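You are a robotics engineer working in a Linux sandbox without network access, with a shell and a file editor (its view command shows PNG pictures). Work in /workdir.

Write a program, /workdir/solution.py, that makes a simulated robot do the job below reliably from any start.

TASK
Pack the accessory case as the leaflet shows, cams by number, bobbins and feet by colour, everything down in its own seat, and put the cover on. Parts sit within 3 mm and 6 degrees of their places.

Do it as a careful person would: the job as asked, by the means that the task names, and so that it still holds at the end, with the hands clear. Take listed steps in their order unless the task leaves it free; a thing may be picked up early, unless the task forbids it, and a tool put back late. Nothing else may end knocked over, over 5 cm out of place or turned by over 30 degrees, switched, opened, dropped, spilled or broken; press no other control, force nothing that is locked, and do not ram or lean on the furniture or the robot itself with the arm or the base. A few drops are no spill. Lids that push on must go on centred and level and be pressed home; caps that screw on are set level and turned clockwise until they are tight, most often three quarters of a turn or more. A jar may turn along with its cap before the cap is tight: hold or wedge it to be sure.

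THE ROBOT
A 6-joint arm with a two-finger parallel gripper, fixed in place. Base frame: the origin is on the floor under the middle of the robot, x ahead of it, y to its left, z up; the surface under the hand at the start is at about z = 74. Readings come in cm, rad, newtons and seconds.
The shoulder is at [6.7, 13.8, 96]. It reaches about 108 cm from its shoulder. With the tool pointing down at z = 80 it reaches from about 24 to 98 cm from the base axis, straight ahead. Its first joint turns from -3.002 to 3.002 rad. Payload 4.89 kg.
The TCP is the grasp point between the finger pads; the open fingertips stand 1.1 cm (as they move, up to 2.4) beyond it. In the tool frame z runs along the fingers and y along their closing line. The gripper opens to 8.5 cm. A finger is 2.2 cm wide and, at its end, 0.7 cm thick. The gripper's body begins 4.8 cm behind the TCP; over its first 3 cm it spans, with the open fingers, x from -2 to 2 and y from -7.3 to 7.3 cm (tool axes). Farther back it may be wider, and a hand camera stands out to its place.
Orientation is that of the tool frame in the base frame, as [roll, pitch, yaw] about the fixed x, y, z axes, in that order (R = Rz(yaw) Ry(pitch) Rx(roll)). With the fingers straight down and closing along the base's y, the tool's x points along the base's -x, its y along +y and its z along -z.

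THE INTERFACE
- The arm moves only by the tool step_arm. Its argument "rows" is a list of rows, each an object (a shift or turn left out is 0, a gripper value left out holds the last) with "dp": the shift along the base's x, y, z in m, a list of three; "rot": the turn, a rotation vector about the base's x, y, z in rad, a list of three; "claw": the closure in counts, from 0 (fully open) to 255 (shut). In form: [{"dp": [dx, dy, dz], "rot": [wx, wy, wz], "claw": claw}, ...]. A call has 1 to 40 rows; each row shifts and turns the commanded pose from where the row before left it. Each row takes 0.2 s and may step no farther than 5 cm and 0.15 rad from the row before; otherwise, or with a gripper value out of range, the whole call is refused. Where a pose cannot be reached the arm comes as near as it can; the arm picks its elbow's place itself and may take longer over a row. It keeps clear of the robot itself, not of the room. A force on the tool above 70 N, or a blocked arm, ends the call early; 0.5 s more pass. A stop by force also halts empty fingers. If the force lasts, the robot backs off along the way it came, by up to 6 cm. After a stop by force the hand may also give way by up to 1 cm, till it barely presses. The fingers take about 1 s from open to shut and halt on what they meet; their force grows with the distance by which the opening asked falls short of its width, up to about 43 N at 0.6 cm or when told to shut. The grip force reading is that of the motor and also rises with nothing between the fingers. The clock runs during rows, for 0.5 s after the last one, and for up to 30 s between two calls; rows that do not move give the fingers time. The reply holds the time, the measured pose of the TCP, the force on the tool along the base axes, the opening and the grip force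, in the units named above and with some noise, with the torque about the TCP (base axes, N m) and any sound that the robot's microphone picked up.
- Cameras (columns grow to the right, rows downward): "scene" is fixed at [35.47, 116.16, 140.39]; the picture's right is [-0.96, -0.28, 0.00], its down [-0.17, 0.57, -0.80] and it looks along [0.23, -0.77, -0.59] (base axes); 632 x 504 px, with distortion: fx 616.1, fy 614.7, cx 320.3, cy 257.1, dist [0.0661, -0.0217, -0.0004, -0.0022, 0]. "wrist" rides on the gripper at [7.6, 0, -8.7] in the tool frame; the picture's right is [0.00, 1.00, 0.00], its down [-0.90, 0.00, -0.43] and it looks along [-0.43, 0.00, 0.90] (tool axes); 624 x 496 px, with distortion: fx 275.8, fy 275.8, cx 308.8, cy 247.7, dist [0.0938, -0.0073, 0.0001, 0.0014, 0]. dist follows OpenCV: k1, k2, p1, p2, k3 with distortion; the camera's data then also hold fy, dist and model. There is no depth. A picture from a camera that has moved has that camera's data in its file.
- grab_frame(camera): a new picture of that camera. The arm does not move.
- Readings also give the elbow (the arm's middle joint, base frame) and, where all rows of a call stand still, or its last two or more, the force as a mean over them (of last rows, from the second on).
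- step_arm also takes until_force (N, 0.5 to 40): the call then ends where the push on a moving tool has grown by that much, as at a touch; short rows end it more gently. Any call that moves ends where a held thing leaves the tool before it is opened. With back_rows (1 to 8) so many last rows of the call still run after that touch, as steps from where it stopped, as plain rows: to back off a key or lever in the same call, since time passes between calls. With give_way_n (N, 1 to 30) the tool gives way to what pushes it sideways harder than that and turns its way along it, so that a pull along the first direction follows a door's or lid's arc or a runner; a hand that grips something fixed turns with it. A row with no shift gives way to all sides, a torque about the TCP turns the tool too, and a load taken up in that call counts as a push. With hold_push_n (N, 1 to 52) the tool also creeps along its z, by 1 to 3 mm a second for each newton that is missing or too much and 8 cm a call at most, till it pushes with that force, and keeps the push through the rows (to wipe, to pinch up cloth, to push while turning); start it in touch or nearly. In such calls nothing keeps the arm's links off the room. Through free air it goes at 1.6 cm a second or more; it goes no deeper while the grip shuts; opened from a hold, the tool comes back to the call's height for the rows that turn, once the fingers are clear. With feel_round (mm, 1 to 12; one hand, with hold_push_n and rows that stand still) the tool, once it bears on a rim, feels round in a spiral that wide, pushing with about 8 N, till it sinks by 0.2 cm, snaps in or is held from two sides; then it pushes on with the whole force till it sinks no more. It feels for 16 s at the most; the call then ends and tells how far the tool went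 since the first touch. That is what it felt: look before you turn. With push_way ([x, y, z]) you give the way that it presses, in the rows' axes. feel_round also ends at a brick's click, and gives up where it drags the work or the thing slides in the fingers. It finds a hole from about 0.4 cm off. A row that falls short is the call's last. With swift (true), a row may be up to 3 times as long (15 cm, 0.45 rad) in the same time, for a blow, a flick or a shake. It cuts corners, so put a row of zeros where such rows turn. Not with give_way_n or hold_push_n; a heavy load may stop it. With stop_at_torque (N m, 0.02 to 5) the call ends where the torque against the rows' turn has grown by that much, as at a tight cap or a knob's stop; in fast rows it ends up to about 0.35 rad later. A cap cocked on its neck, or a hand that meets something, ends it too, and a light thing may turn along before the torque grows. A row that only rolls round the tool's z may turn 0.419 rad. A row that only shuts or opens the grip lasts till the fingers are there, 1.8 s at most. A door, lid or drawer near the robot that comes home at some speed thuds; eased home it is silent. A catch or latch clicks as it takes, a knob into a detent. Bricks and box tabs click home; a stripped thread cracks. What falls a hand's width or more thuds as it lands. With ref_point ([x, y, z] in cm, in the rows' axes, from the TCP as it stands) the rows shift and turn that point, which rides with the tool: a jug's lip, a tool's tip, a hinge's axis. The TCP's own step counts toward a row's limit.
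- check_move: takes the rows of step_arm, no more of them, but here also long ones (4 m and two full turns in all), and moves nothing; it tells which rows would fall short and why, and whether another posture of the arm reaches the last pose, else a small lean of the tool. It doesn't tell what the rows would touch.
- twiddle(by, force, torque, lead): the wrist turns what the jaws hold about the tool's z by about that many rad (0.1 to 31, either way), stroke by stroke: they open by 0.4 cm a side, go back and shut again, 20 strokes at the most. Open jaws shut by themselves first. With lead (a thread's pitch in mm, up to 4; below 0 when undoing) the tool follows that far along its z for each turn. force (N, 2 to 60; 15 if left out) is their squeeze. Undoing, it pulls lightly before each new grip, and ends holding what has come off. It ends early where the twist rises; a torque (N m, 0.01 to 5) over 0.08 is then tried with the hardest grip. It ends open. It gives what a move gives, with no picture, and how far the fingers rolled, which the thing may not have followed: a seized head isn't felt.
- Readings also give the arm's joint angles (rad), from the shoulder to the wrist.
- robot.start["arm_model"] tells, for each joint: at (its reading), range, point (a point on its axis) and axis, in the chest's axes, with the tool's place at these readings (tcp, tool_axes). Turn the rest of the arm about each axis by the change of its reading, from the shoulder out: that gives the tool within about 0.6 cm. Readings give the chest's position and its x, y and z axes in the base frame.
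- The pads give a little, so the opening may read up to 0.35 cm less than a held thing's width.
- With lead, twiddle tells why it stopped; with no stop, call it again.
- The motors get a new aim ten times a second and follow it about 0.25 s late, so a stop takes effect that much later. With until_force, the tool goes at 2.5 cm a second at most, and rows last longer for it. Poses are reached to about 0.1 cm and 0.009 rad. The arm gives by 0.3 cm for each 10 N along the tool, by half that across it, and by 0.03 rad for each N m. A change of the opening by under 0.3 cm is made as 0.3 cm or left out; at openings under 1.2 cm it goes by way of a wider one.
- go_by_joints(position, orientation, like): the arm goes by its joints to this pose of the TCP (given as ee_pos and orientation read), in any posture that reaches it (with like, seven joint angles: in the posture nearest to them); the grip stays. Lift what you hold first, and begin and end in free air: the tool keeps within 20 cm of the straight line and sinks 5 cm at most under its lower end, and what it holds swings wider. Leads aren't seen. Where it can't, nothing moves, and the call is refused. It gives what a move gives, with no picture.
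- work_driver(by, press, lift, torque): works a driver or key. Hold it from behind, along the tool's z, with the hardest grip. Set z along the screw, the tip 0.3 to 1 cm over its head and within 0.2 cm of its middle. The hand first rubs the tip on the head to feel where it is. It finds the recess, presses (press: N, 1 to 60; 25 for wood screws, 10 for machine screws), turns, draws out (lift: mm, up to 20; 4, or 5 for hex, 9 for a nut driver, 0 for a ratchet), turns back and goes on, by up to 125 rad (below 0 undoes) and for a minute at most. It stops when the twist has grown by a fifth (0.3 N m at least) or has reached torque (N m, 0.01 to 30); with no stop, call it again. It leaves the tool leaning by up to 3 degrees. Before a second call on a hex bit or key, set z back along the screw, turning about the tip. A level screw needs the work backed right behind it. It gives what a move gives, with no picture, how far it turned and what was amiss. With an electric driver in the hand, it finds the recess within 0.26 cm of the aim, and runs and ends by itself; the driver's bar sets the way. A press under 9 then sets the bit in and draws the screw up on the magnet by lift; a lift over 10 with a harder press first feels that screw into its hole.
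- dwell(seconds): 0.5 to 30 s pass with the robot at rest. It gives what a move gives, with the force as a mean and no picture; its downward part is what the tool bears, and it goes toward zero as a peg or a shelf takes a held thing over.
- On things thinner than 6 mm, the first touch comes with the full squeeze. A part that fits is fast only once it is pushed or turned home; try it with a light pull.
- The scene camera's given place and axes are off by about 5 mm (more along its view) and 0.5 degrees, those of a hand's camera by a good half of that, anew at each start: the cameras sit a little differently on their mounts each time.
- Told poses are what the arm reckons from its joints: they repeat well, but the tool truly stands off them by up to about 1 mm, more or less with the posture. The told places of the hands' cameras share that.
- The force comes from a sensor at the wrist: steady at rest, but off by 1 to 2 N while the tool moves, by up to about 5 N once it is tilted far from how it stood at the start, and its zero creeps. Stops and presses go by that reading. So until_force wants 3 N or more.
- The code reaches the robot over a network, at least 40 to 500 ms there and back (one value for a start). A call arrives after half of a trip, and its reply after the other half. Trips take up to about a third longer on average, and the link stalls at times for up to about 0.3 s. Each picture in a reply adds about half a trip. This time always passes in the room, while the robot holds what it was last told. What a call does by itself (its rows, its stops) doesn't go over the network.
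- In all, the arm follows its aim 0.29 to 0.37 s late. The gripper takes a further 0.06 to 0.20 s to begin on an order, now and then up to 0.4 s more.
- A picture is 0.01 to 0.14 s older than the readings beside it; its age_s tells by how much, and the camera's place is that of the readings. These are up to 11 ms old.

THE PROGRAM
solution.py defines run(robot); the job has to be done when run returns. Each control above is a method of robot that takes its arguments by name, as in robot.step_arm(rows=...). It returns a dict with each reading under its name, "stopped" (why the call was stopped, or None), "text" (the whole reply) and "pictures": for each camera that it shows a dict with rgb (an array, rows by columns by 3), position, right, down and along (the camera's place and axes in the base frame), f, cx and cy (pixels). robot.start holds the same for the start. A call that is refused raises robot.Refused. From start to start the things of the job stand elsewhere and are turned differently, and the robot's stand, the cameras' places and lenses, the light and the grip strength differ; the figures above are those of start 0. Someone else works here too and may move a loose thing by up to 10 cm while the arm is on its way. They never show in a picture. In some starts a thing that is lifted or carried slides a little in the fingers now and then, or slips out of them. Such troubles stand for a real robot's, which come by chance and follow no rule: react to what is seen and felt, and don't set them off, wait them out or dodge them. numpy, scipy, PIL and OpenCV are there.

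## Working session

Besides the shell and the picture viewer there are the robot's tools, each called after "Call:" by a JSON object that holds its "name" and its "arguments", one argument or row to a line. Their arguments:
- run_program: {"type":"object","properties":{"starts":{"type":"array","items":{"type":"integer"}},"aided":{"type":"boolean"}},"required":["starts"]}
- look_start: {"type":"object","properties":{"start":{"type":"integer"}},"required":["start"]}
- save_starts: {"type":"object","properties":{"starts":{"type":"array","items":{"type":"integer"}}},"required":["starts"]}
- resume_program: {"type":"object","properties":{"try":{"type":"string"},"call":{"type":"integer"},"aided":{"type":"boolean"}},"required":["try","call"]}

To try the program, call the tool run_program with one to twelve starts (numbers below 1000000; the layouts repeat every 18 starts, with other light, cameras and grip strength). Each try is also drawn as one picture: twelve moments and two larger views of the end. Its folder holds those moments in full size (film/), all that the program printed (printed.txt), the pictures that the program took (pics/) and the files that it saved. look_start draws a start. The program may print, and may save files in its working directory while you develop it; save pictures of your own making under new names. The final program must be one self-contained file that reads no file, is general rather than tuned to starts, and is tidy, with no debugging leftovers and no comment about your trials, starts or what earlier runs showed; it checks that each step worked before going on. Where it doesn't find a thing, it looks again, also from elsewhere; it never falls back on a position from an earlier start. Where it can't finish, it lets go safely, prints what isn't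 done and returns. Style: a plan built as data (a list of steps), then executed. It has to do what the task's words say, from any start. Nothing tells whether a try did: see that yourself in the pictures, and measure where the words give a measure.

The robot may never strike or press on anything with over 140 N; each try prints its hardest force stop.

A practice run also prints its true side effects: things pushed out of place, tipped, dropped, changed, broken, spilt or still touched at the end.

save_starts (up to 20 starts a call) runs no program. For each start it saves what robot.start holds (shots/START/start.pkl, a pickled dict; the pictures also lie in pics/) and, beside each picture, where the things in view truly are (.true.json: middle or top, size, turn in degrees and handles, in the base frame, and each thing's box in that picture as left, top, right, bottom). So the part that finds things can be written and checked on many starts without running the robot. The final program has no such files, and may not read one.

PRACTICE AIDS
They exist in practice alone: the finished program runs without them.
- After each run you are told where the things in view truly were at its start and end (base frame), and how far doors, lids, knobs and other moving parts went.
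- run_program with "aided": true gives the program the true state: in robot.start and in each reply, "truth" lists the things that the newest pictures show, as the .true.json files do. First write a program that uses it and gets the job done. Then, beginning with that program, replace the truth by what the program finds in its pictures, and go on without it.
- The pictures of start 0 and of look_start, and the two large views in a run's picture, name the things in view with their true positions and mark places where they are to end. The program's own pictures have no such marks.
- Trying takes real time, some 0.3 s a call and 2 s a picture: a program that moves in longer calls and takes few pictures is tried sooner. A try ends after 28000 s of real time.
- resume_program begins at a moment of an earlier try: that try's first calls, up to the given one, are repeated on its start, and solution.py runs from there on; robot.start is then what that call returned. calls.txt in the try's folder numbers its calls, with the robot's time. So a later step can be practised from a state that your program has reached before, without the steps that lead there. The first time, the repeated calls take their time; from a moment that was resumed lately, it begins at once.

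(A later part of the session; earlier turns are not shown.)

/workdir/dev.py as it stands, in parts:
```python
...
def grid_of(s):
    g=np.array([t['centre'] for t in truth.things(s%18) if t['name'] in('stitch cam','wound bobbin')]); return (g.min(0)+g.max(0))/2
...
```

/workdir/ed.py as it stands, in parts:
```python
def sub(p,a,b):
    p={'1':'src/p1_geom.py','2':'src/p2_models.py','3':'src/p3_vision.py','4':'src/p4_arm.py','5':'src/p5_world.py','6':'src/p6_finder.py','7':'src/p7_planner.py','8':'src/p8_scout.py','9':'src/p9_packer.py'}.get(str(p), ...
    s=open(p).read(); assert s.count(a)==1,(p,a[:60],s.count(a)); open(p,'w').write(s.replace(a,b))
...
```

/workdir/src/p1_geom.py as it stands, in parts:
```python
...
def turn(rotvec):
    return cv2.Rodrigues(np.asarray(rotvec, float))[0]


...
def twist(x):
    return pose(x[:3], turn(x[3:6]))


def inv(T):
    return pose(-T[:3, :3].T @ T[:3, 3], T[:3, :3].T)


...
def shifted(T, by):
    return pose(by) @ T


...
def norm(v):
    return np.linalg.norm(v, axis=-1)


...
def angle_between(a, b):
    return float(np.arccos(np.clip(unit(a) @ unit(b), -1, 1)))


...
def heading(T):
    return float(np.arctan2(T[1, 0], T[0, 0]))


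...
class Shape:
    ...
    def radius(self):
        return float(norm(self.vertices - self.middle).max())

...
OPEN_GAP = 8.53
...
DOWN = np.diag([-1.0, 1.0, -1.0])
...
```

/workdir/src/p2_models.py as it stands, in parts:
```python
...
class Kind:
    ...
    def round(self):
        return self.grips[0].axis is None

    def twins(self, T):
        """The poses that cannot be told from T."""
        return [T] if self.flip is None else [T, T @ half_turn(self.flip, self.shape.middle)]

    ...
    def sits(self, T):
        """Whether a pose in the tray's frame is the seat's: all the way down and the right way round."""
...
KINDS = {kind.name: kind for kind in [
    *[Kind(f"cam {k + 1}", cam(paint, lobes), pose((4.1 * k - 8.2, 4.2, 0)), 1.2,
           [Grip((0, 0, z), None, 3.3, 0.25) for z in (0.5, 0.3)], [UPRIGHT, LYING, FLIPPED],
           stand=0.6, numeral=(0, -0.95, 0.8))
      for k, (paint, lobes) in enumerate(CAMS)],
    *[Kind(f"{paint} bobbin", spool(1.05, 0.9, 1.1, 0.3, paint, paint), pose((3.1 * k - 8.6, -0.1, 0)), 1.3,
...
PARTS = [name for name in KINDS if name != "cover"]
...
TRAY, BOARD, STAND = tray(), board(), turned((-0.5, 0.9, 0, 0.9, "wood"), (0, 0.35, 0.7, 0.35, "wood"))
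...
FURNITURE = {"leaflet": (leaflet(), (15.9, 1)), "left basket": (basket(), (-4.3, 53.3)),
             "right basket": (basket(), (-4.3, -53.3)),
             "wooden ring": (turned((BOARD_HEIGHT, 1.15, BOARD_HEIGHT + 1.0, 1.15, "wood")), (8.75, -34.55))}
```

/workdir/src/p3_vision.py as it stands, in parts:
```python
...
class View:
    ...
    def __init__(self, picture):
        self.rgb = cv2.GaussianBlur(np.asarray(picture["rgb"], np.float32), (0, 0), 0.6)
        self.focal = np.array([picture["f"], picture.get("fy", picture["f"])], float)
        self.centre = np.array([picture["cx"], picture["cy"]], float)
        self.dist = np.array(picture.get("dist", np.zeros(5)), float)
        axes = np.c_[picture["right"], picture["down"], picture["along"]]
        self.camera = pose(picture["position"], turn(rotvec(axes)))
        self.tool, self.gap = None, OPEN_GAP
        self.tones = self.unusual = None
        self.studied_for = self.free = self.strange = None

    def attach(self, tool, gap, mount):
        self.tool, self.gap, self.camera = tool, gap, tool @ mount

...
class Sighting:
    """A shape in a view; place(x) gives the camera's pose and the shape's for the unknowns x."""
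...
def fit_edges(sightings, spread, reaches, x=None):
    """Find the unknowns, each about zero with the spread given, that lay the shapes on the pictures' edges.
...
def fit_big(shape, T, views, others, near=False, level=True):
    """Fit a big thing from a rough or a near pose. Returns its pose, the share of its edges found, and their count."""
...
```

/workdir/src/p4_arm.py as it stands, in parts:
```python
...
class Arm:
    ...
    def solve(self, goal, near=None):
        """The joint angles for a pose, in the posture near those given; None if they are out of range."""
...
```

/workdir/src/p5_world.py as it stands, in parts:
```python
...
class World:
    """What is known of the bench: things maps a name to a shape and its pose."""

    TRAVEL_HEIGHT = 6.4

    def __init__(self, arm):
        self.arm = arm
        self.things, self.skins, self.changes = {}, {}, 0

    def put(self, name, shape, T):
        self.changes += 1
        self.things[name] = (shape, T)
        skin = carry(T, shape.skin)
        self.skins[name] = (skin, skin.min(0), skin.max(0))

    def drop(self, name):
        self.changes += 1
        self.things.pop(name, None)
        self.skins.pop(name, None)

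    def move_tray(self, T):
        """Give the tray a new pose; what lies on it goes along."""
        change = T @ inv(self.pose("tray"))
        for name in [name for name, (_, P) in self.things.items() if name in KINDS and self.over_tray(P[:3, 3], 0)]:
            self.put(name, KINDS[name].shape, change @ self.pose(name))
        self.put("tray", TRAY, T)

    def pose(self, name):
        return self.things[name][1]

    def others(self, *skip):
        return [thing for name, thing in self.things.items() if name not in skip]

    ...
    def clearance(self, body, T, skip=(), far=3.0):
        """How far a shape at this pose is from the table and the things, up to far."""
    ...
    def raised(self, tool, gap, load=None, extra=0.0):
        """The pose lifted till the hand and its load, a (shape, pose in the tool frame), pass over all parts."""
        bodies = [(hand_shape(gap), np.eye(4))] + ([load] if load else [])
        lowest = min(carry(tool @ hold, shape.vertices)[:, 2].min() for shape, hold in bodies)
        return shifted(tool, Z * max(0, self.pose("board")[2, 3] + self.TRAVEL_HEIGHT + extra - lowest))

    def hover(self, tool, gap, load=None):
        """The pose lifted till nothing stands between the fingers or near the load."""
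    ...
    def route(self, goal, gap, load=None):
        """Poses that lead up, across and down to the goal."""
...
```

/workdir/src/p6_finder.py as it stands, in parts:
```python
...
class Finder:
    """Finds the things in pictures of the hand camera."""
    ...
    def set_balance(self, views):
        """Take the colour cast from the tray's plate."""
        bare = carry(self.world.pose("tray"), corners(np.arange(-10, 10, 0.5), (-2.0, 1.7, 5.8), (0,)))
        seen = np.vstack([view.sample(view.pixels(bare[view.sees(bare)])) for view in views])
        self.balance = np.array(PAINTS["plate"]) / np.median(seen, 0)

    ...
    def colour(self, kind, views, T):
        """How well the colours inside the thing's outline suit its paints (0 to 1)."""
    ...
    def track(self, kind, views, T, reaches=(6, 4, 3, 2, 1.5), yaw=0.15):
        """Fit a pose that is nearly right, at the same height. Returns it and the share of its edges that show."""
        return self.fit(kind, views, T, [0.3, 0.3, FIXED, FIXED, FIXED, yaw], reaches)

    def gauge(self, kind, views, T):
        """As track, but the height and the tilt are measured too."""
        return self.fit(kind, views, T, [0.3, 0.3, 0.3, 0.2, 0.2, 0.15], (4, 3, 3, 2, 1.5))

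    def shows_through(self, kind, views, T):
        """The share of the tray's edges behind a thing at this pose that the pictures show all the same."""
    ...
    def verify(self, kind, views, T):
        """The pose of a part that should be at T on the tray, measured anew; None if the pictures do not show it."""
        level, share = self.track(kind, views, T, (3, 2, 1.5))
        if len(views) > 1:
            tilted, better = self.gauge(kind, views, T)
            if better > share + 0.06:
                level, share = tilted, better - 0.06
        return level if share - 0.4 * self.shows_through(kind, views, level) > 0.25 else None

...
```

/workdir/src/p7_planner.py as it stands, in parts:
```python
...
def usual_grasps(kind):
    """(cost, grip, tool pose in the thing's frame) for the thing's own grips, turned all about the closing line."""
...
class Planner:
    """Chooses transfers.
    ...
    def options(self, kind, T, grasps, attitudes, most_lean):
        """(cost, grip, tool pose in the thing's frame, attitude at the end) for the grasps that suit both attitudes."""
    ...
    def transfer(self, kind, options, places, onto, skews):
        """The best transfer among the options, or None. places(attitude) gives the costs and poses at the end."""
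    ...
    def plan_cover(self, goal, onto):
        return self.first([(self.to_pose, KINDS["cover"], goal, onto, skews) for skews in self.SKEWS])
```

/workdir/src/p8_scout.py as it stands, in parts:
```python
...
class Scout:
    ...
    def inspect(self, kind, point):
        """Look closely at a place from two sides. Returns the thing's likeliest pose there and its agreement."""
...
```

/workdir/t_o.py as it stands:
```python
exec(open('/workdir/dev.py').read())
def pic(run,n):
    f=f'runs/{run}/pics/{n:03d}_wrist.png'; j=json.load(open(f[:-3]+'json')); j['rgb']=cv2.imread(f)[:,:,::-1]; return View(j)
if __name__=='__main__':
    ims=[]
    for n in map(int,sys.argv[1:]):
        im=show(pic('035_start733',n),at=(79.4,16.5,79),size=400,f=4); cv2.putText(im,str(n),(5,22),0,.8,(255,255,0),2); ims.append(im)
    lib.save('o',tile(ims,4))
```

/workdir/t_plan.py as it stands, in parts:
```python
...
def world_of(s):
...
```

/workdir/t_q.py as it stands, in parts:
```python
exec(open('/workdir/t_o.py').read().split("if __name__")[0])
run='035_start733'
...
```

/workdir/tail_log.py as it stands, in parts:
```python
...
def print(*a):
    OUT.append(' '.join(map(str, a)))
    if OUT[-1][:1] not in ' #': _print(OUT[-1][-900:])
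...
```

View /workdir/pics/o.png

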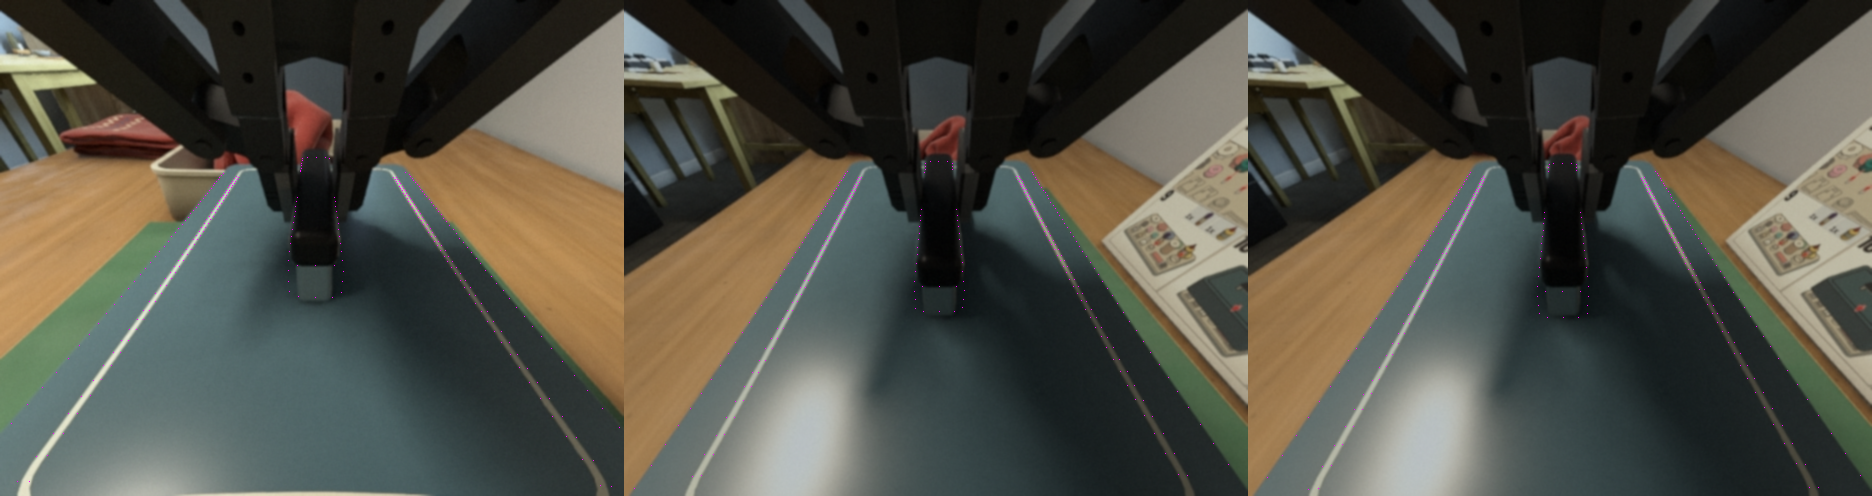

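```bash
cd /workdir; export OMP_NUM_THREADS=1 OPENBLAS_NUM_THREADS=1; cat > t_ver.py <<'E'
exec(open('/workdir/t_o.py').read().split("if __name__")[0])
def setup(run):
    s=int(run.split('start')[1]); g=grid_of(s)
    nums=sorted(int(os.path.basename(f).split('_')[0]) for f in glob.glob(f'runs/{run}/pics/*_wrist.png'))
    v0=pic(run,0); M=pose((7.6,0,-8.7),inv(pose(R=DOWN))[:3,:3]@v0.camera[:3,:3])
    def load(n,mount=M):
        v=pic(run,n); v.attach(v.camera@inv(M),OPEN_GAP,mount); v.n=n; return v
    T=pose(g+(0,23.5,.6),turn(-Z*np.pi/2))
    def aims(n,dist):
        j=json.load(open(f'runs/{run}/pics/{n:03d}_wrist.json')); p=np.array(j['position']); a=np.array(j['along'])
        return norm(np.cross(T[:3,3]-p,a))<1.6 and norm(T[:3,3]-p)<dist
    cal=[n for n in nums[:16] if aims(n,40)][-5:]
    vs=[load(n) for n in cal]
    x,sh,n=fit_edges([Sighting(v,TRAY,lambda x,v=v:(v.camera@twist(x[6:]),T@twist(x))) for v in vs],[1,1,.5,1e-6,1e-6,.1,.4,.4,.4,.01,.01,.01],[12,8,6,4,3,2,2,1.5])
    T=T@twist(x); mount=M@twist(x[6:])
    for v in vs: v.attach(v.tool,v.gap,mount)
    w=World(None); w.put('tray',TRAY,T); B=T@pose((0,5.5,-1.6),turn(Z*np.pi/2)); w.put('board',BOARD,B)
    for name,(shape,at) in FURNITURE.items(): w.put(name,shape,B@pose((*at,-1.2)))
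    w.put('cover',KINDS['cover'].shape,T@pose((-26.5,7,-1.6)))
    f=Finder(w); f.set_balance(vs)
    ok=[aims(n,38) for n in nums]
    triples=[nums[i:i+3] for i in range(20,len(nums)-2) if all(ok[i:i+3]) and nums[i+2]-nums[i]<9]
    for k in PARTS: w.put(k,KINDS[k].shape,T@KINDS[k].seat)
    return f,w,[[load(n,mount) for n in t] for t in triples],sh
def metrics(f,w,views):
    T,share,count=fit_big(TRAY,w.pose('tray'),views,w.others('board','tray'),near=True); w.move_tray(T)
    out={}
    for k in PARTS:
        kind=KINDS[k]; P=w.pose(k)
        lv,sh=f.track(kind,views,P,(3,2,1.5))
        if kind.round or True:
            tl,bt=f.gauge(kind,views,P)
        out[k]=dict(share=sh,better=bt,through=f.shows_through(kind,views,lv),colour=f.colour(kind,views,lv),ok=f.verify(kind,views,P) is not None,sits=kind.sits(inv(T)@tl))
    return out
if __name__=='__main__':
    res={}
    for run in sys.argv[2:]:
        f,w,trs,sh=setup(run)
        for views in trs:
            m=metrics(f,w,views); res[run,views[0].n]=m
            print(run,round(sh,2),[v.n for v in views],' '.join(f"{k[:3]}{k[-1]} {d['share']:.2f}/{d['through']:.2f}/{d['colour']:.2f}" for k,d in m.items() if k in PARTS[-4:]),flush=True)
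    pickle.dump(res,open(sys.argv[1],'wb'))
E
python t_ver.py /tmp/v1.pkl 035_start733 035_start726
```

```text
(no output)
```

```bash
cd /workdir; export OMP_NUM_THREADS=1 OPENBLAS_NUM_THREADS=1; python - <<'E'
__name__='x'
exec(open('/workdir/t_ver.py').read())
run='035_start733'
g=grid_of(733); T=pose(g+(0,23.5,.6),turn(-Z*np.pi/2)); print(T[:3,3])
for n in (0,2,4,6,8,10,12,14,16,18,20,22,24,408,410,413,441,443,445):
    try: j=json.load(open(f'runs/{run}/pics/{n:03d}_wrist.json'))
    except Exception as e: print(n,'none'); continue
    p=np.array(j['position']); a=np.array(j['along']); print(n,p,a,norm(np.cross(T[:3,3]-p,a)),norm(T[:3,3]-p))
E
ls runs/035_start733/pics | head -40 | tr '\n' ' '
```

```text
[79.5 24.  76.8]
0 [ 18.51  44.83 108.83] [ 0.43  0.   -0.9 ] 46.08745983173606 71.96936778935883
2 none
4 none
6 none
8 [ 63.49  53.09 105.84] [ 0.44 -0.01 -0.9 ] 28.975791710899415 44.112014236486644
10 [71.13 55.07 97.5 ] [ 0.74 -0.01 -0.68] 32.370482102754835 38.26083898714194
12 none
14 none
16 none
18 [79.68 31.95 99.86] [ 0.04 -0.43 -0.9 ] 3.0327313701660135 24.392591088279246
20 [69.17 35.88 95.2 ] [ 0.47 -0.47 -0.74] 1.3064886534589621 24.21576552578919
22 none
24 none
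408 [73.87 32.6  95.71] [ 0.29 -0.41 -0.87] 0.620845338706833 21.523127096219078
410 [73.25 15.67 95.7 ] [ 0.3   0.4  -0.87] 0.336340974305841 21.579189048710802
413 [77.55 24.11 98.28] [ 0.43  0.   -0.9 ] 7.437278796940383 21.568611452756993
441 [73.72 32.63 95.8 ] [ 0.28 -0.41 -0.87] 0.5540551926595378 21.653759488827802
443 [73.17 15.64 95.87] [ 0.3   0.4  -0.87] 0.46461099519706167 21.762890433028428
445 [77.47 24.16 98.39] [ 0.43 -0.   -0.9 ] 7.493210502191167 21.685815640644005
000_scene.json 000_scene.png 000_wrist.json 000_wrist.png 003_wrist.json 003_wrist.png 005_wrist.json 005_wrist.png 008_wrist.json 008_wrist.png 010_wrist.json 010_wrist.png 013_wrist.json 013_wrist.png 015_wrist.json 015_wrist.png 018_wrist.json 018_wrist.png 020_wrist.json 020_wrist.png 023_wrist.json 023_wrist.png 025_wrist.json 025_wrist.png 031_wrist.json 031_wrist.png 035_wrist.json 035_wrist.png 041_wrist.json 041_wrist.png 045_wrist.json 045_wrist.png 058_wrist.json 058_wrist.png 061_wrist.json 061_wrist.png 067_wrist.json 067_wrist.png 070_wrist.json 070_wrist.png 
```

```bash
cd /workdir; export OMP_NUM_THREADS=1 OPENBLAS_NUM_THREADS=1; python - <<'E'
s=open('t_ver.py').read()
s=s.replace("cal=[n for n in nums[:16] if aims(n,40)][-5:]","cal=nums[7:12]")
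s=s.replace("""    triples=[nums[i:i+3] for i in range(20,len(nums)-2) if all(ok[i:i+3]) and nums[i+2]-nums[i]<9]""",
"""    def top(n):
        j=json.load(open(f'runs/{run}/pics/{n:03d}_wrist.json')); a=j['along']
        return abs(a[0]-.43)<.03 and abs(a[1])<.1 and 98<j['position'][2]<100
    triples=[nums[i:i+3] for i in range(20,len(nums)-2) if all(ok[i:i+2]) and top(nums[i+2]) and nums[i+2]-nums[i]<9]""")
open('t_ver.py','w').write(s)
E
python t_ver.py /tmp/v1.pkl 035_start733 035_start726
```

```text
035_start733 0.69 [408, 410, 413] bruh 0.63/0.21/0.52 reel 0.68/0.14/0.94 neee 0.59/0.16/0.87 oilr 0.66/0.17/0.73
035_start733 0.69 [441, 443, 445] bruh 0.63/0.30/0.57 reel 0.67/0.18/0.95 neee 0.63/0.16/0.87 oilr 0.36/0.19/0.59
035_start733 0.69 [474, 476, 478] bruh 0.63/0.19/0.51 reel 0.65/0.15/0.94 neee 0.59/0.18/0.86 oilr 0.34/0.18/0.58
035_start733 0.69 [508, 510, 512] bruh 0.60/0.13/0.55 reel 0.66/0.16/0.95 neee 0.58/0.14/0.86 oilr 0.37/0.19/0.59
035_start733 0.69 [540, 543, 545] bruh 0.65/0.20/0.58 reel 0.68/0.16/0.95 neee 0.63/0.12/0.87 oilr 0.34/0.26/0.58
035_start733 0.69 [551, 555, 557] bruh 0.62/0.18/0.59 reel 0.67/0.15/0.95 neee 0.61/0.16/0.87 oilr 0.35/0.25/0.58
035_start733 0.69 [624, 626, 628] bruh 0.60/0.09/0.51 reel 0.63/0.15/0.95 neee 0.60/0.15/0.87 oilr 0.65/0.16/0.72
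035_start726 0.8 [450, 453, 455] bruh 0.71/0.37/0.65 reel 0.79/0.22/0.94 neee 0.71/0.21/0.88 oilr 0.80/0.20/0.85
```

```bash
cd /workdir; export OMP_NUM_THREADS=1 OPENBLAS_NUM_THREADS=1; A=$(ls runs | grep -E '^(029|035)_' | head -18); B=$( (ls runs | grep -E '^(029|035)_' | tail -n +19; ls runs | grep -E '^030_') ); (python t_ver.py /tmp/va.pkl $A > /tmp/va.txt 2>&1 &  python t_ver.py /tmp/vb.pkl $B > /tmp/vb.txt 2>&1; wait); cat /tmp/va.txt /tmp/vb.txt | cut -c1-140; python - <<'E'
import pickle,numpy as np
r={**pickle.load(open('/tmp/va.pkl','rb')),**pickle.load(open('/tmp/vb.pkl','rb'))}
for k in list(r.values())[0]:
    a=np.array([[m[k]['share'],m[k]['share']-.4*m[k]['through'],m[k]['colour'],m[k]['share']/np.median([d['share'] for d in m.values()])] for key,m in r.items() if not(key[0]=='035_start733' and 420<key[1]<600)])
    print(f'{k:14s}','min',a.min(0).round(2),'p10',np.percentile(a,10,0).round(2),'med',np.median(a,0).round(2))
E
```

```text
029_start360 0.79 [400, 402, 404] bruh 0.66/0.30/0.69 reel 0.75/0.20/0.94 neee 0.70/0.16/0.88 oilr 0.77/0.17/0.88
029_start360 0.79 [413, 415, 417] bruh 0.70/0.06/0.72 reel 0.73/0.20/0.94 neee 0.68/0.17/0.88 oilr 0.75/0.18/0.88
029_start361 0.82 [540, 542, 544] bruh 0.72/0.35/0.59 reel 0.80/0.22/0.95 neee 0.75/0.22/0.87 oilr 0.79/0.21/0.87
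029_start362 0.77 [372, 374, 376] bruh 0.65/0.21/0.69 reel 0.76/0.16/0.94 neee 0.69/0.14/0.88 oilr 0.76/0.20/0.87
029_start363 0.8 [419, 421, 423] bruh 0.69/0.47/0.66 reel 0.79/0.20/0.91 neee 0.70/0.19/0.85 oilr 0.79/0.20/0.87
029_start364 0.82 [428, 430, 433] bruh 0.74/0.25/0.73 reel 0.80/0.19/0.96 neee 0.75/0.18/0.87 oilr 0.79/0.18/0.84
029_start365 0.82 [425, 427, 429] bruh 0.71/0.21/0.70 reel 0.77/0.19/0.95 neee 0.73/0.18/0.88 oilr 0.76/0.18/0.86
029_start366 0.76 [461, 463, 465] bruh 0.68/0.17/0.70 reel 0.74/0.22/0.92 neee 0.68/0.20/0.86 oilr 0.77/0.19/0.84
029_start367 0.77 [415, 417, 419] bruh 0.66/0.13/0.62 reel 0.74/0.18/0.93 neee 0.67/0.19/0.87 oilr 0.74/0.18/0.86
029_start368 0.74 [435, 437, 439] bruh 0.62/0.12/0.72 reel 0.72/0.16/0.95 neee 0.65/0.16/0.89 oilr 0.74/0.13/0.82
029_start369 0.77 [421, 423, 425] bruh 0.68/0.10/0.68 reel 0.75/0.18/0.95 neee 0.68/0.19/0.87 oilr 0.76/0.14/0.84
029_start370 0.83 [431, 433, 435] bruh 0.74/0.36/0.62 reel 0.80/0.21/0.95 neee 0.74/0.22/0.85 oilr 0.80/0.22/0.87
029_start371 0.82 [402, 404, 406] bruh 0.72/0.22/0.67 reel 0.81/0.25/0.96 neee 0.73/0.23/0.87 oilr 0.79/0.19/0.85
035_start726 0.8 [450, 453, 455] bruh 0.71/0.37/0.65 reel 0.79/0.22/0.94 neee 0.71/0.21/0.88 oilr 0.80/0.20/0.85
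035_start727 0.79 [426, 428, 430] bruh 0.74/0.10/0.73 reel 0.77/0.17/0.93 neee 0.73/0.17/0.86 oilr 0.77/0.20/0.88
035_start728 0.82 [396, 398, 400] bruh 0.75/0.35/0.75 reel 0.80/0.21/0.95 neee 0.75/0.19/0.89 oilr 0.82/0.17/0.88
035_start729 0.82 [425, 427, 429] bruh 0.73/0.34/0.68 reel 0.77/0.18/0.95 neee 0.73/0.20/0.88 oilr 0.78/0.18/0.86
035_start731 0.82 [402, 404, 406] bruh 0.74/0.33/0.62 reel 0.80/0.22/0.95 neee 0.75/0.21/0.88 oilr 0.79/0.20/0.85
035_start732 0.76 [417, 419, 421] bruh 0.67/0.21/0.62 reel 0.74/0.16/0.92 neee 0.69/0.18/0.85 oilr 0.76/0.19/0.85
035_start733 0.69 [408, 410, 413] bruh 0.63/0.21/0.52 reel 0.68/0.14/0.94 neee 0.59/0.16/0.87 oilr 0.66/0.17/0.73
035_start733 0.69 [441, 443, 445] bruh 0.63/0.30/0.57 reel 0.67/0.18/0.95 neee 0.63/0.16/0.87 oilr 0.36/0.19/0.59
035_start733 0.69 [474, 476, 478] bruh 0.63/0.19/0.51 reel 0.65/0.15/0.94 neee 0.59/0.18/0.86 oilr 0.34/0.18/0.58
035_start733 0.69 [508, 510, 512] bruh 0.60/0.13/0.55 reel 0.66/0.16/0.95 neee 0.58/0.14/0.86 oilr 0.37/0.19/0.59
035_start733 0.69 [540, 543, 545] bruh 0.65/0.20/0.58 reel 0.68/0.16/0.95 neee 0.63/0.12/0.87 oilr 0.34/0.26/0.58
035_start733 0.69 [551, 555, 557] bruh 0.62/0.18/0.59 reel 0.67/0.15/0.95 neee 0.61/0.16/0.87 oilr 0.35/0.25/0.58
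035_start733 0.69 [624, 626, 628] bruh 0.60/0.09/0.51 reel 0.63/0.15/0.95 neee 0.60/0.15/0.87 oilr 0.65/0.16/0.72
035_start734 0.77 [409, 411, 413] bruh 0.69/0.17/0.63 reel 0.75/0.17/0.94 neee 0.68/0.18/0.85 oilr 0.76/0.18/0.82
035_start735 0.77 [395, 397, 399] bruh 0.68/0.26/0.72 reel 0.75/0.19/0.95 neee 0.67/0.15/0.86 oilr 0.77/0.17/0.81
035_start736 0.77 [418, 420, 422] bruh 0.69/0.27/0.66 reel 0.73/0.21/0.93 neee 0.69/0.16/0.83 oilr 0.75/0.24/0.84
035_start737 0.8 [437, 439, 442] bruh 0.71/0.39/0.52 reel 0.80/0.18/0.95 neee 0.71/0.19/0.88 oilr 0.79/0.21/0.83
030_start372 0.75 [380, 383, 385] bruh 0.69/0.08/0.68 reel 0.72/0.21/0.95 neee 0.67/0.19/0.87 oilr 0.75/0.19/0.84
030_start373 0.74 [391, 393, 395] bruh 0.55/0.24/0.59 reel 0.65/0.18/0.93 neee 0.66/0.19/0.87 oilr 0.70/0.17/0.78
030_start374 0.81 [385, 387, 389] bruh 0.74/0.31/0.67 reel 0.79/0.23/0.94 neee 0.74/0.23/0.87 oilr 0.79/0.19/0.82
030_start375 0.75 [421, 423, 425] bruh 0.69/0.23/0.65 reel 0.75/0.17/0.94 neee 0.69/0.15/0.85 oilr 0.75/0.19/0.83
030_start376 0.79 [452, 454, 456] bruh 0.70/0.24/0.73 reel 0.75/0.18/0.93 neee 0.70/0.14/0.88 oilr 0.76/0.22/0.83
030_start377 0.79 [425, 427, 429] bruh 0.69/0.21/0.65 reel 0.77/0.19/0.94 neee 0.71/0.21/0.88 oilr 0.78/0.20/0.83
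030_start4501 0.76 [562, 564, 566] bruh 0.66/0.18/0.65 reel 0.75/0.17/0.94 neee 0.69/0.16/0.85 oilr 0.76/0.20/0.83
030_start4506 0.83 [439, 444, 446] bruh 0.71/0.17/0.62 reel 0.80/0.20/0.93 neee 0.74/0.18/0.87 oilr 0.81/0.22/0.86
030_start4510 0.81 [459, 461, 463] bruh 0.73/0.31/0.62 reel 0.76/0.22/0.94 neee 0.70/0.17/0.87 oilr 0.76/0.27/0.88
030_start4512 0.77 [387, 391, 393] bruh 0.69/0.23/0.60 reel 0.75/0.23/0.96 neee 0.70/0.23/0.88 oilr 0.77/0.20/0.84
030_start4513 0.77 [509, 511, 513] bruh 0.70/0.19/0.62 reel 0.76/0.15/0.93 neee 0.70/0.18/0.85 oilr 0.76/0.19/0.78
030_start4517 0.77 [425, 427, 429] bruh 0.72/0.11/0.64 reel 0.74/0.19/0.93 neee 0.71/0.16/0.86 oilr 0.75/0.17/0.79
cam 1          min [0.76 0.65 0.91 1.02] p10 [0.8  0.67 0.97 1.07] med [0.83 0.7  0.99 1.11]
cam 2          min [0.73 0.56 0.89 1.07] p10 [0.8  0.61 0.93 1.09] med [0.83 0.65 0.95 1.11]
cam 3          min [0.7  0.58 0.91 1.01] p10 [0.74 0.59 0.94 1.02] med [0.8  0.63 0.96 1.06]
cam 4          min [0.69 0.55 0.6  1.  ] p10 [0.74 0.61 0.64 1.01] med [0.78 0.65 0.7  1.04]
cam 5          min [0.71 0.59 0.89 1.01] p10 [0.76 0.62 0.91 1.04] med [0.79 0.66 0.93 1.06]
black bobbin   min [0.51 0.44 0.63 0.78] p10 [0.57 0.46 0.69 0.79] med [0.66 0.54 0.79 0.87]
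pink bobbin    min [0.71 0.6  0.86 0.99] p10 [0.75 0.66 0.96 1.03] med [0.8  0.7  0.98 1.07]
teal bobbin    min [0.61 0.5  0.88 0.85] p10 [0.64 0.53 0.9  0.9 ] med [0.74 0.63 0.94 0.98]
orange bobbin  min [0.61 0.51 0.8  0.91] p10 [0.68 0.55 0.8  0.93] med [0.72 0.61 0.86 0.94]
grey foot      min [0.6  0.41 0.66 0.81] p10 [0.65 0.5  0.74 0.88] med [0.7  0.55 0.8  0.93]
brass foot     min [0.66 0.57 0.69 0.91] p10 [0.7  0.59 0.71 0.95] med [0.74 0.62 0.74 0.99]
white foot     min [0.65 0.55 0.87 0.91] p10 [0.7  0.58 0.97 0.94] med [0.73 0.62 0.99 0.98]
brush          min [0.55 0.45 0.51 0.79] p10 [0.64 0.55 0.59 0.89] med [0.69 0.6  0.65 0.93]
reel           min [0.63 0.57 0.91 0.93] p10 [0.72 0.64 0.93 0.99] med [0.75 0.68 0.94 1.01]
needle tube    min [0.59 0.52 0.83 0.89] p10 [0.66 0.59 0.85 0.91] med [0.7  0.63 0.87 0.93]
oiler          min [0.65 0.59 0.72 0.99] p10 [0.74 0.66 0.79 1.  ] med [0.76 0.69 0.84 1.02]
```

```bash
cd /workdir; export OMP_NUM_THREADS=1 OPENBLAS_NUM_THREADS=1; cat > t_ver2.py <<'E'
_n=__name__; __name__='x'
exec(open('/workdir/t_ver.py').read().replace("    ok=[aims","    global CAL; CAL=vs\n    ok=[aims"))
res={}
for run in sys.argv[2:]:
    f,w,trs,sh=setup(run); T=w.pose('tray')
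    for k in PARTS: w.drop(k)
    for k in PARTS:
        kind=KINDS[k]; P=T@kind.seat; w.put(k,kind.shape,P)
        for views in ([CAL[1],CAL[3],CAL[2]],[CAL[1],CAL[3]]):
            lv,s=f.track(kind,views,P,(3,2,1.5)); tl,bt=f.gauge(kind,views,P)
            if bt>s+.06: lv,s=tl,bt-.06
            res.setdefault(k,[]).append((s,s-.4*f.shows_through(kind,views,lv),kind.sits(inv(T)@lv)))
        w.drop(k)
pickle.dump(res,open(sys.argv[1],'wb'))
E
(python t_ver2.py /tmp/na.pkl 035_start726 035_start728 035_start731 035_start733 & python t_ver2.py /tmp/nb.pkl 029_start361 029_start364 029_start370 030_start373; wait); python - <<'E'
import pickle,numpy as np
a,b=pickle.load(open('/tmp/na.pkl','rb')),pickle.load(open('/tmp/nb.pkl','rb'))
for k in a:
    x=np.array(a[k]+b[k],float); print(f'{k:14s}',x.max(0).round(2),np.median(x,0).round(2))
E
cat t_plan.py | head -40; cat t_route.py | head -30
```

```text
cam 1          [ 0.26 -0.1   1.  ] [ 0.21 -0.14  1.  ]
cam 2          [ 0.23 -0.14  1.  ] [ 0.19 -0.16  0.  ]
cam 3          [ 0.26 -0.11  1.  ] [ 0.22 -0.15  1.  ]
cam 4          [ 0.26 -0.11  1.  ] [ 0.22 -0.15  1.  ]
cam 5          [ 0.3  -0.07  1.  ] [ 0.25 -0.12  1.  ]
black bobbin   [0.46 0.08 1.  ] [0.42 0.06 1.  ]
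pink bobbin    [ 0.31 -0.04  1.  ] [ 0.29 -0.07  1.  ]
teal bobbin    [0.4  0.06 1.  ] [0.37 0.02 1.  ]
orange bobbin  [0.36 0.04 1.  ] [ 0.33 -0.01  1.  ]
grey foot      [0.46 0.19 1.  ] [0.4  0.12 1.  ]
brass foot     [0.48 0.15 1.  ] [0.43 0.12 1.  ]
white foot     [0.48 0.17 1.  ] [0.45 0.15 1.  ]
brush          [0.48 0.12 1.  ] [0.42 0.07 1.  ]
reel           [ 0.21 -0.1   1.  ] [ 0.13 -0.17  1.  ]
needle tube    [0.38 0.1  1.  ] [0.33 0.04 1.  ]
oiler          [0.35 0.11 1.  ] [0.3  0.06 1.  ]
exec(open('/workdir/dev.py').read())
import sys,types
def world_of(s):
    st=pickle.load(open(f'shots/{s}/start.pkl','rb')); arm=Arm(types.SimpleNamespace(start=st)); w=World(arm)
    g=grid_of(s); T=pose(g+(0,23.5,.6),turn(-Z*np.pi/2)); w.put('tray',TRAY,T)
    B=T@pose((0,5.5,-1.6),turn(Z*np.pi/2)); w.put('board',BOARD,B)
    for name,(shape,at) in FURNITURE.items(): w.put(name,shape,B@pose((*at,-1.2)))
    tp=true_places(s)
    C=T@pose((-26.5,7,-1.6))
    if s==2: C=pose((65.5,59,75.2))
    w.put('cover',KINDS['cover'].shape,C)
    for n,t in tp.items():
        if n=='cover': continue
        k=KINDS[n]; down=k.downs[0]
        if t['tilt']>45:
            down=k.downs[1] if 'foot' not in n or t['tilt']<95 else k.downs[2]
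        P=pose(R=turn(Z*np.radians(t['yaw'])))@k.rests([down])[0]; c=np.array(t['centre'])
        w.put(n,k.shape,shifted(P,c-carry(P,k.shape.middle)))
    return w
def spots_of(w,k):
    me=types.SimpleNamespace(world=w,load=None,finder=types.SimpleNamespace(is_bare=lambda *a:True),overview=[0],first_seen=[])
    return Scout.free_spots(me,k)
def settle(k,goal):
    """where it comes to rest"""
    if k.rights_itself(goal):
        tw=min(k.twins(goal),key=lambda T:-T[2,2]); R=turn(swing(tw[:3,2],Z))@tw[:3,:3]
    else:
        if k.round:
            a=angle_between(goal[2,:3],Z); d=min((np.array(d,float) for d in k.downs),key=lambda d:abs(angle_between(d,-Z)-a))
            b=angle_between(d,-Z); R=turn(unit(np.cross(Z,goal[:3,2]))*(b-a))@goal[:3,:3]
        else:
            tw,d=min(((tw,np.array(d,float)) for tw in k.twins(goal) for d in k.downs),key=lambda p:angle_between(-p[0][2,:3],p[1]))
            R=turn(swing(tw[:3,:3]@d,-Z))@tw[:3,:3]
    return shifted(k.grounded(R),np.r_[carry(goal,k.shape.middle)[:2],carry(goal,k.shape.vertices)[:,2].min()])
def chain(w,p,n,always=False):
    k=KINDS[n]
    for stage in range(6):
        t=time.time()
        try: tr=p.plan_cover(k.seat,'tray') if n=='cover' else p.plan(k,spots_of(w,k),False)
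        except Trouble as e: print('   ',n,'FAIL',e,'%.1fs'%(time.time()-t)); break
exec(open('/workdir/t_plan.py').read().split("if __name__")[0])
r=Run('023_start9'); v,w,f,e=r.at(1382)
st=pickle.load(open('shots/9/start.pkl','rb')); arm=Arm(types.SimpleNamespace(start=st)); w.arm=arm
print(arm.limits, arm.zero)
tool=shifted(e['tool'],Z); q=arm.solve(tool); print(q); 
k=KINDS['cover']; hold=inv(e['tool'])@w.pose('cover'); w.drop('cover')
arm.reading=dict(arm.reading); j=np.array(arm.reading['joint angles'],float); j[arm.moving]=q; arm.reading['joint angles']=j; arm.aim=tool
for end in k.twins(w.pose('tray')@k.seat):
    g=w.hover(end@inv(hold),1.6,(k.shape,hold)); print(g[:3,3],np.degrees(heading(g)),w.reaches(g))
    try: print(len(w.route(g,1.6,(k.shape,hold))))
    except Trouble as t: print(t)
for dz in (0,3,6,9,12,15,18): print(dz,arm.solve(shifted(tool,Z*dz)))
for n in w.things: print(n,w.clearance(k.shape,tool@hold,[m for m in w.things if m!=n]).__round__(2),end='; ')
```

```bash
cd /workdir; export OMP_NUM_THREADS=1 OPENBLAS_NUM_THREADS=1; cp -r src src_bak_0345; python - <<'E'
from ed import *
import inspect,ed; print(inspect.getsource(ed))
E
python - <<'E'
exec(open('/workdir/dev.py').read())
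print({k:round(v.shape.radius,2) for k,v in KINDS.items()})
E
sed -n 40,80p t_plan.py
```

```text
def sub(p,a,b):
    p={'1':'src/p1_geom.py','2':'src/p2_models.py','3':'src/p3_vision.py','4':'src/p4_arm.py','5':'src/p5_world.py','6':'src/p6_finder.py','7':'src/p7_planner.py','8':'src/p8_scout.py','9':'src/p9_packer.py'}.get(str(p),p)
    s=open(p).read(); assert s.count(a)==1,(p,a[:60],s.count(a)); open(p,'w').write(s.replace(a,b))
def cut(p,a,b,new):
    """replace from marker a up to (not including) marker b; b None: to the end"""
    p={'1':'src/p1_geom.py','2':'src/p2_models.py','3':'src/p3_vision.py','4':'src/p4_arm.py','5':'src/p5_world.py','6':'src/p6_finder.py','7':'src/p7_planner.py','8':'src/p8_scout.py','9':'src/p9_packer.py'}.get(str(p),p)
    s=open(p).read(); assert s.count(a)==1,(p,a[:60],s.count(a)); i=s.index(a); j=len(s) if b is None else s.index(b,i+1)
    open(p,'w').write(s[:i]+new+s[j:])

{'cam 1': 1.7, 'cam 2': 1.68, 'cam 3': 1.68, 'cam 4': 1.68, 'cam 5': 1.68, 'black bobbin': 1.19, 'pink bobbin': 1.19, 'teal bobbin': 1.19, 'orange bobbin': 1.19, 'grey foot': 2.11, 'brass foot': 2.11, 'white foot': 2.11, 'brush': 3.17, 'reel': 2.58, 'needle tube': 2.6, 'oiler': 2.86, 'cover': 13.45}
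        except Trouble as e: print('   ',n,'FAIL',e,'%.1fs'%(time.time()-t)); break
        a=w.pose(n)@tr.approach; goal=w.pose(tr.onto)@tr.goal; b=goal@inv(tr.hold)
        la,lb=[np.degrees(angle_between(x[:3,2],-Z)) for x in (a,b)]
        ra=w.clearance(hand_shape(tr.opening),a); rb=w.clearance(hand_shape(tr.grip.width+.55),b,(n,)); t=time.time()-t
        if always or la>1 or lb>1 or ra<.2 or rb<.14 or tr.onto!='tray' or t>2.5:
            print('    %-13s %-5s %s tilt %3.0f>%3.0f lean %2.0f/%2.0f room %.2f/%.2f open +%.2f yaw %4.0f/%4.0f'%(n,tr.onto,'R' if tr.grip.rough else ' ',np.degrees(k.tilt(w.pose(n))),np.degrees(k.tilt(goal)),la,lb,ra,rb,tr.opening-tr.grip.width,np.degrees(heading(a)),np.degrees(heading(b))),carry(tr.hold,tr.grip.point),'w%.1f %.1fs'%(tr.grip.width,t))
        w.put(n,k.shape,goal if tr.onto=='tray' else settle(k,goal))
        if tr.onto=='tray': break
if __name__=='__main__':
  for s in map(int,sys.argv[1:]):
    w=world_of(s); p=Planner(w); print('layout',s)
    for n,k in KINDS.items(): chain(w,p,n)
```

```bash
cd /workdir; export OMP_NUM_THREADS=1 OPENBLAS_NUM_THREADS=1; python - <<'E'
from ed import *
sub(5,'''    """What is known of the bench: things maps a name to a shape and its pose."""

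    TRAVEL_HEIGHT = 6.4
''','''    """What is known of the bench: things maps a name to a shape and its pose.

    SAG is how far a load may sink if it slides and tilts in the fingers, as a share of its radius.
    """

    TRAVEL_HEIGHT, SAG = 6.4, 0.22
''')
sub(5,'''        return shifted(tool, Z * max(0, self.pose("board")[2, 3] + self.TRAVEL_HEIGHT + extra - lowest))
''','''        height = self.TRAVEL_HEIGHT + max(extra, self.SAG * load[0].radius if load else 0)
        return shifted(tool, Z * max(0, self.pose("board")[2, 3] + height - lowest))
''')
sub(6,'''        level, share = self.track(kind, views, T, (3, 2, 1.5))
        if len(views) > 1:
''','''        level, share = self.track(kind, views, T, (3, 2, 1.5))
        enough = 0.35 if len(views) > 1 else 0.25
        if len(views) > 1:
''')
sub(6,'''self.shows_through(kind, views, level) > 0.25 else None''','''self.shows_through(kind, views, level) > enough else None''')
E
cat > t_cov2.py <<'E'
exec(open('/workdir/t_plan.py').read().split("if __name__")[0])
k=KINDS['cover']; rng=np.random.default_rng(1)
for s in range(18):
  out=[]
  for trial in range(4):
    w=world_of(s); arm=w.arm
    for n in PARTS: w.put(n,KINDS[n].shape,w.pose('tray')@KINDS[n].seat)
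    if trial:
        for _ in range(50):
            C=shifted(w.pose('cover'),np.r_[rng.uniform(-8,8,2),0])@pose(R=turn(Z*rng.normal(0,.2)))
            if w.clearance(k.shape,C,('cover','board'),1)>.5: break
        w.put('cover',k.shape,C)
    p=Planner(w)
    try: tr=p.plan_cover(k.seat,'tray')
    except Trouble as t: out.append(f'{w.pose("cover")[:2,3].round()} {t}'); continue
    at=w.pose('cover')[:2,3].round()
    tool=shifted(w.pose('cover')@tr.approach,Z); q=arm.solve(tool); w.drop('cover')
    arm.reading=dict(arm.reading); j=np.array(arm.reading['joint angles'],float); j[arm.moving]=q; arm.reading['joint angles']=j; arm.aim=tool
    load=(k.shape,tr.hold); g=w.hover(w.pose('tray')@tr.goal@inv(tr.hold),1.5,load)
    try:
        way=w.route(g,1.5,load); least=min(w.clearance(k.shape,T@tr.hold,[n for n in w.things if n not in PARTS],5) for T in way)
        out.append(f'{at} lean {np.degrees(angle_between(tool[:3,2],-Z)):.0f} room {least:.1f}')
    except Trouble as t: out.append(f'{at} {t}')
  print(s,' | '.join(out),flush=True)
E
python t_cov2.py
```

```text
0 [72. 66.] lean 15 room 2.6 | [77. 64.] lean 30 room 2.6 | [67. 62.] lean 0 room 1.9 | [68. 65.] lean 15 room 2.6
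1 [82. 46.] lean 0 room 2.6 | [75. 47.] lean 0 room 2.6 | [82. 45.] lean 0 room 2.6 | [88. 45.] lean 30 room 2.6
2 [66. 59.] lean 0 room 2.6 | [60. 59.] lean 0 room 2.6 | [64. 60.] lean 0 room 2.6 | [72. 62.] lean 15 room 2.6
3 [82. 60.] lean 30 room 2.6 | [86. 56.] lean 30 room 2.4 | [80. 58.] lean 30 room 2.4 | [76. 59.] lean 15 room 2.6
4 [72. 60.] lean 0 room 2.6 | [68. 59.] lean 0 room 2.6 | [74. 59.] lean 15 room 2.6 | [74. 59.] lean 15 room 2.6
5 [72. 66.] lean 15 room 2.6 | [66. 64.] lean 0 room 2.6 | [74. 65.] lean 30 room 2.6 | [71. 63.] lean 15 room 2.6
6 [82. 60.] lean 30 room 2.6 | [79. 62.] lean 30 room 2.6 | [86. 57.] no grip fits | [80. 57.] lean 15 room 2.3
7 [76. 60.] lean 15 room 2.6 | [80. 61.] lean 30 room 2.6 | [79. 59.] lean 15 room 2.6 | [82. 62.] lean 30 room 2.6
8 [66. 66.] lean 0 room 2.6 | [69. 63.] lean 0 room 2.6 | [59. 65.] lean 0 room 2.6 | [67. 64.] lean 0 room 2.6
9 [76. 56.] lean 15 room 2.6 | [78. 52.] lean 0 room 2.6 | [79. 57.] lean 15 room 2.6 | [84. 50.] lean 15 room 2.4
10 [82. 56.] lean 30 room 2.6 | [77. 56.] lean 15 room 2.6 | [75. 57.] lean 15 room 2.6 | [74. 54.] lean 0 room 2.6
11 [82. 50.] lean 15 room 2.6 | [76. 49.] lean 0 room 2.6 | [82. 50.] lean 15 room 2.6 | [82. 52.] lean 15 room 2.6
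12 [86. 50.] lean 30 room 2.6 | [79. 48.] lean 0 room 2.6 | [91. 47.] no grip fits | [86. 51.] lean 30 room 2.6
13 [86. 50.] lean 30 room 2.6 | [86. 53.] lean 30 room 2.6 | [87. 49.] no grip fits | [85. 52.] lean 30 room 2.6
14 [82. 50.] lean 15 room 2.6 | [75. 50.] lean 0 room 2.6 | [78. 47.] lean 0 room 2.3 | [85. 46.] lean 15 room 2.3
15 [82. 56.] lean 30 room 2.6 | [82. 54.] no grip fits | [82. 52.] lean 15 room 1.9 | [80. 55.] lean 15 room 2.6
16 [72. 46.] lean 0 room 2.6 | [74. 46.] lean 0 room 2.6 | [66. 46.] lean 0 room 2.6 | [69. 46.] lean 0 room 2.6
17 [72. 50.] lean 0 room 2.6 | [76. 47.] lean 0 room 2.3 | [68. 51.] lean 0 room 2.6 | [65. 48.] lean 0 room 2.4
```

```bash
cd /workdir; export OMP_NUM_THREADS=1 OPENBLAS_NUM_THREADS=1; python - <<'E'
exec(open('/workdir/t_o.py').read().split("if __name__")[0])
r={**pickle.load(open('/tmp/va.pkl','rb')),**pickle.load(open('/tmp/vb.pkl','rb'))}
last={}
for run,n in r: last[run]=n
for run,n in last.items():
    s=int(run.split('start')[1]); g=grid_of(s)
    nums=sorted(int(os.path.basename(f).split('_')[0]) for f in glob.glob(f'runs/{run}/pics/*_wrist.png'))
    v0=pic(run,0); M=pose((7.6,0,-8.7),inv(pose(R=DOWN))[:3,:3]@v0.camera[:3,:3])
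    after=[m for m in nums if m>n][2:]
    tools=[pic(run,m).camera@inv(M) for m in after]
    t=[T for T in tools if 84<T[2,3]<86 and T[1,3]-g[1]>35]
    print(run,s%18,[( (T[:2,3]-g[:2]-(7,50)).round(1), round(np.degrees(angle_between(T[:3,2],-Z))), round(np.degrees(heading(T))) ) for T in t],len(after))
E
```

```text
029_start360 0 [(array([ 0. , -0.2]), 15, -90)] 5
029_start361 1 [(array([0. , 0.1]), 0, 90)] 5
029_start362 2 [(array([-2.3, -0.8]), 0, 178)] 5
029_start363 3 [(array([-0. , -0.6]), 30, -90)] 5
029_start364 4 [(array([-0.2, -0.3]), 0, -90)] 5
029_start365 5 [(array([ 0. , -0.3]), 15, -90)] 5
029_start366 6 [(array([ 0.1, -0.8]), 30, -90)] 5
029_start367 7 [(array([ 0.1, -0.3]), 15, -90)] 5
029_start368 8 [(array([-0. , -0.4]), 0, -90)] 5
029_start369 9 [(array([-0.1, -0.5]), 15, -90)] 5
029_start370 10 [(array([ 0. , -0.6]), 30, -90)] 5
029_start371 11 [(array([-0.2, -0.3]), 15, -90)] 5
035_start726 6 [(array([ 0.1, -0.5]), 30, -90)] 5
035_start727 7 [(array([-0. , -0.6]), 15, -90)] 5
035_start728 8 [(array([-0. , -0.3]), 15, -90)] 5
035_start729 9 [(array([-0.1, -0.5]), 15, -90)] 5
035_start731 11 [(array([ 0. , -0.3]), 15, -90)] 5
035_start732 12 [(array([ 0.1, -0.3]), 30, -90)] 5
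035_start733 13 [(array([-0. , -0.9]), 30, 90)] 5
035_start734 14 [(array([-0.1, -0. ]), 15, -90)] 5
035_start735 15 [(array([-0.1, -0.7]), 30, -90)] 5
035_start736 16 [(array([ 0. , -0.1]), 0, 90)] 5
035_start737 17 [(array([-0. , -0.1]), 0, 90)] 5
030_start372 12 [(array([-0.2, -0.6]), 30, -91)] 5
030_start373 13 [(array([ 0.1, -0.6]), 30, -90)] 5
030_start374 14 [(array([-0.1, -0.3]), 15, -90)] 5
030_start375 15 [(array([ 0.1, -0.4]), 30, -90)] 5
030_start376 16 [(array([-0.2,  0. ]), 0, -90)] 6
030_start377 17 [(array([-0.1,  0.2]), 0, 90)] 5
030_start4501 1 [(array([0.1, 0. ]), 0, 90)] 5
030_start4506 6 [(array([ 0. , -0.8]), 30, -90)] 5
030_start4510 10 [(array([-0. , -0.6]), 30, -90)] 5
030_start4512 12 [(array([ 0.1, -0.7]), 30, -90)] 5
030_start4513 13 [(array([-0.2, -0.4]), 30, -90)] 5
030_start4517 17 [(array([-0.2, -0.1]), 0, -90)] 5
```

```bash
cd /workdir; export OMP_NUM_THREADS=1 OPENBLAS_NUM_THREADS=1; cat > t_cov3.py <<'E'
exec(open('/workdir/t_plan.py').read().split("if __name__")[0])
k=KINDS['cover']
def try_(w,lean):
    p=Planner(w); ends=[(0,e) for e in k.twins(w.pose('tray')@k.seat)]
    opts=p.options(k,w.pose('cover'),usual_grasps(k),lambda G:ends,lean)
    return p.transfer(k,opts,lambda e:[(0,e)],'tray',(0,))
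for s in map(int,sys.argv[1:]):
    w=world_of(s)
    for n in PARTS: w.put(n,KINDS[n].shape,w.pose('tray')@KINDS[n].seat)
    C0=w.pose('cover'); print('layout',s,C0[:2,3])
    for yaw in (-.2,0,.2):
        row=[]
        for dx,dy in ((0,0),(1,0),(2,0),(3,0),(5,0),(0,2),(2,2),(0,4)):
            w.put('cover',k.shape,shifted(C0,np.array([dx,dy,0.]))@pose(R=turn(Z*yaw)))
            row.append(f"{dx},{dy}:"+('ok' if try_(w,.6) else '45' if try_(w,.8) else '--'))
        print('  ',yaw,' '.join(row))
E
python t_cov3.py 13 6 & python t_cov3.py 3 12 > /tmp/o2; wait; cat /tmp/o2
```

```text
layout 13 [86.5 50.5]
   -0.2 0,0:ok 1,0:ok 2,0:ok 3,0:ok 5,0:45 0,2:ok 2,2:ok 0,4:ok
   0 0,0:ok 1,0:ok 2,0:45 3,0:45 5,0:-- 0,2:ok 2,2:45 0,4:45
   0.2 0,0:45 1,0:-- 2,0:-- 3,0:-- 5,0:-- 0,2:-- 2,2:-- 0,4:--
layout 6 [81.5 60.5]
   -0.2 0,0:ok 1,0:ok 2,0:ok 3,0:ok 5,0:45 0,2:ok 2,2:ok 0,4:ok
   0 0,0:ok 1,0:ok 2,0:45 3,0:45 5,0:-- 0,2:45 2,2:45 0,4:45
   0.2 0,0:45 1,0:45 2,0:-- 3,0:-- 5,0:-- 0,2:45 2,2:-- 0,4:--
layout 3 [81.5 60.5]
   -0.2 0,0:ok 1,0:ok 2,0:ok 3,0:ok 5,0:45 0,2:ok 2,2:ok 0,4:ok
   0 0,0:ok 1,0:ok 2,0:45 3,0:45 5,0:45 0,2:45 2,2:45 0,4:45
   0.2 0,0:45 1,0:45 2,0:-- 3,0:-- 5,0:-- 0,2:45 2,2:-- 0,4:--
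layout 12 [86.5 50.5]
   -0.2 0,0:ok 1,0:ok 2,0:ok 3,0:ok 5,0:45 0,2:ok 2,2:ok 0,4:ok
   0 0,0:ok 1,0:ok 2,0:45 3,0:45 5,0:-- 0,2:ok 2,2:45 0,4:45
   0.2 0,0:45 1,0:-- 2,0:-- 3,0:-- 5,0:-- 0,2:-- 2,2:-- 0,4:--
```

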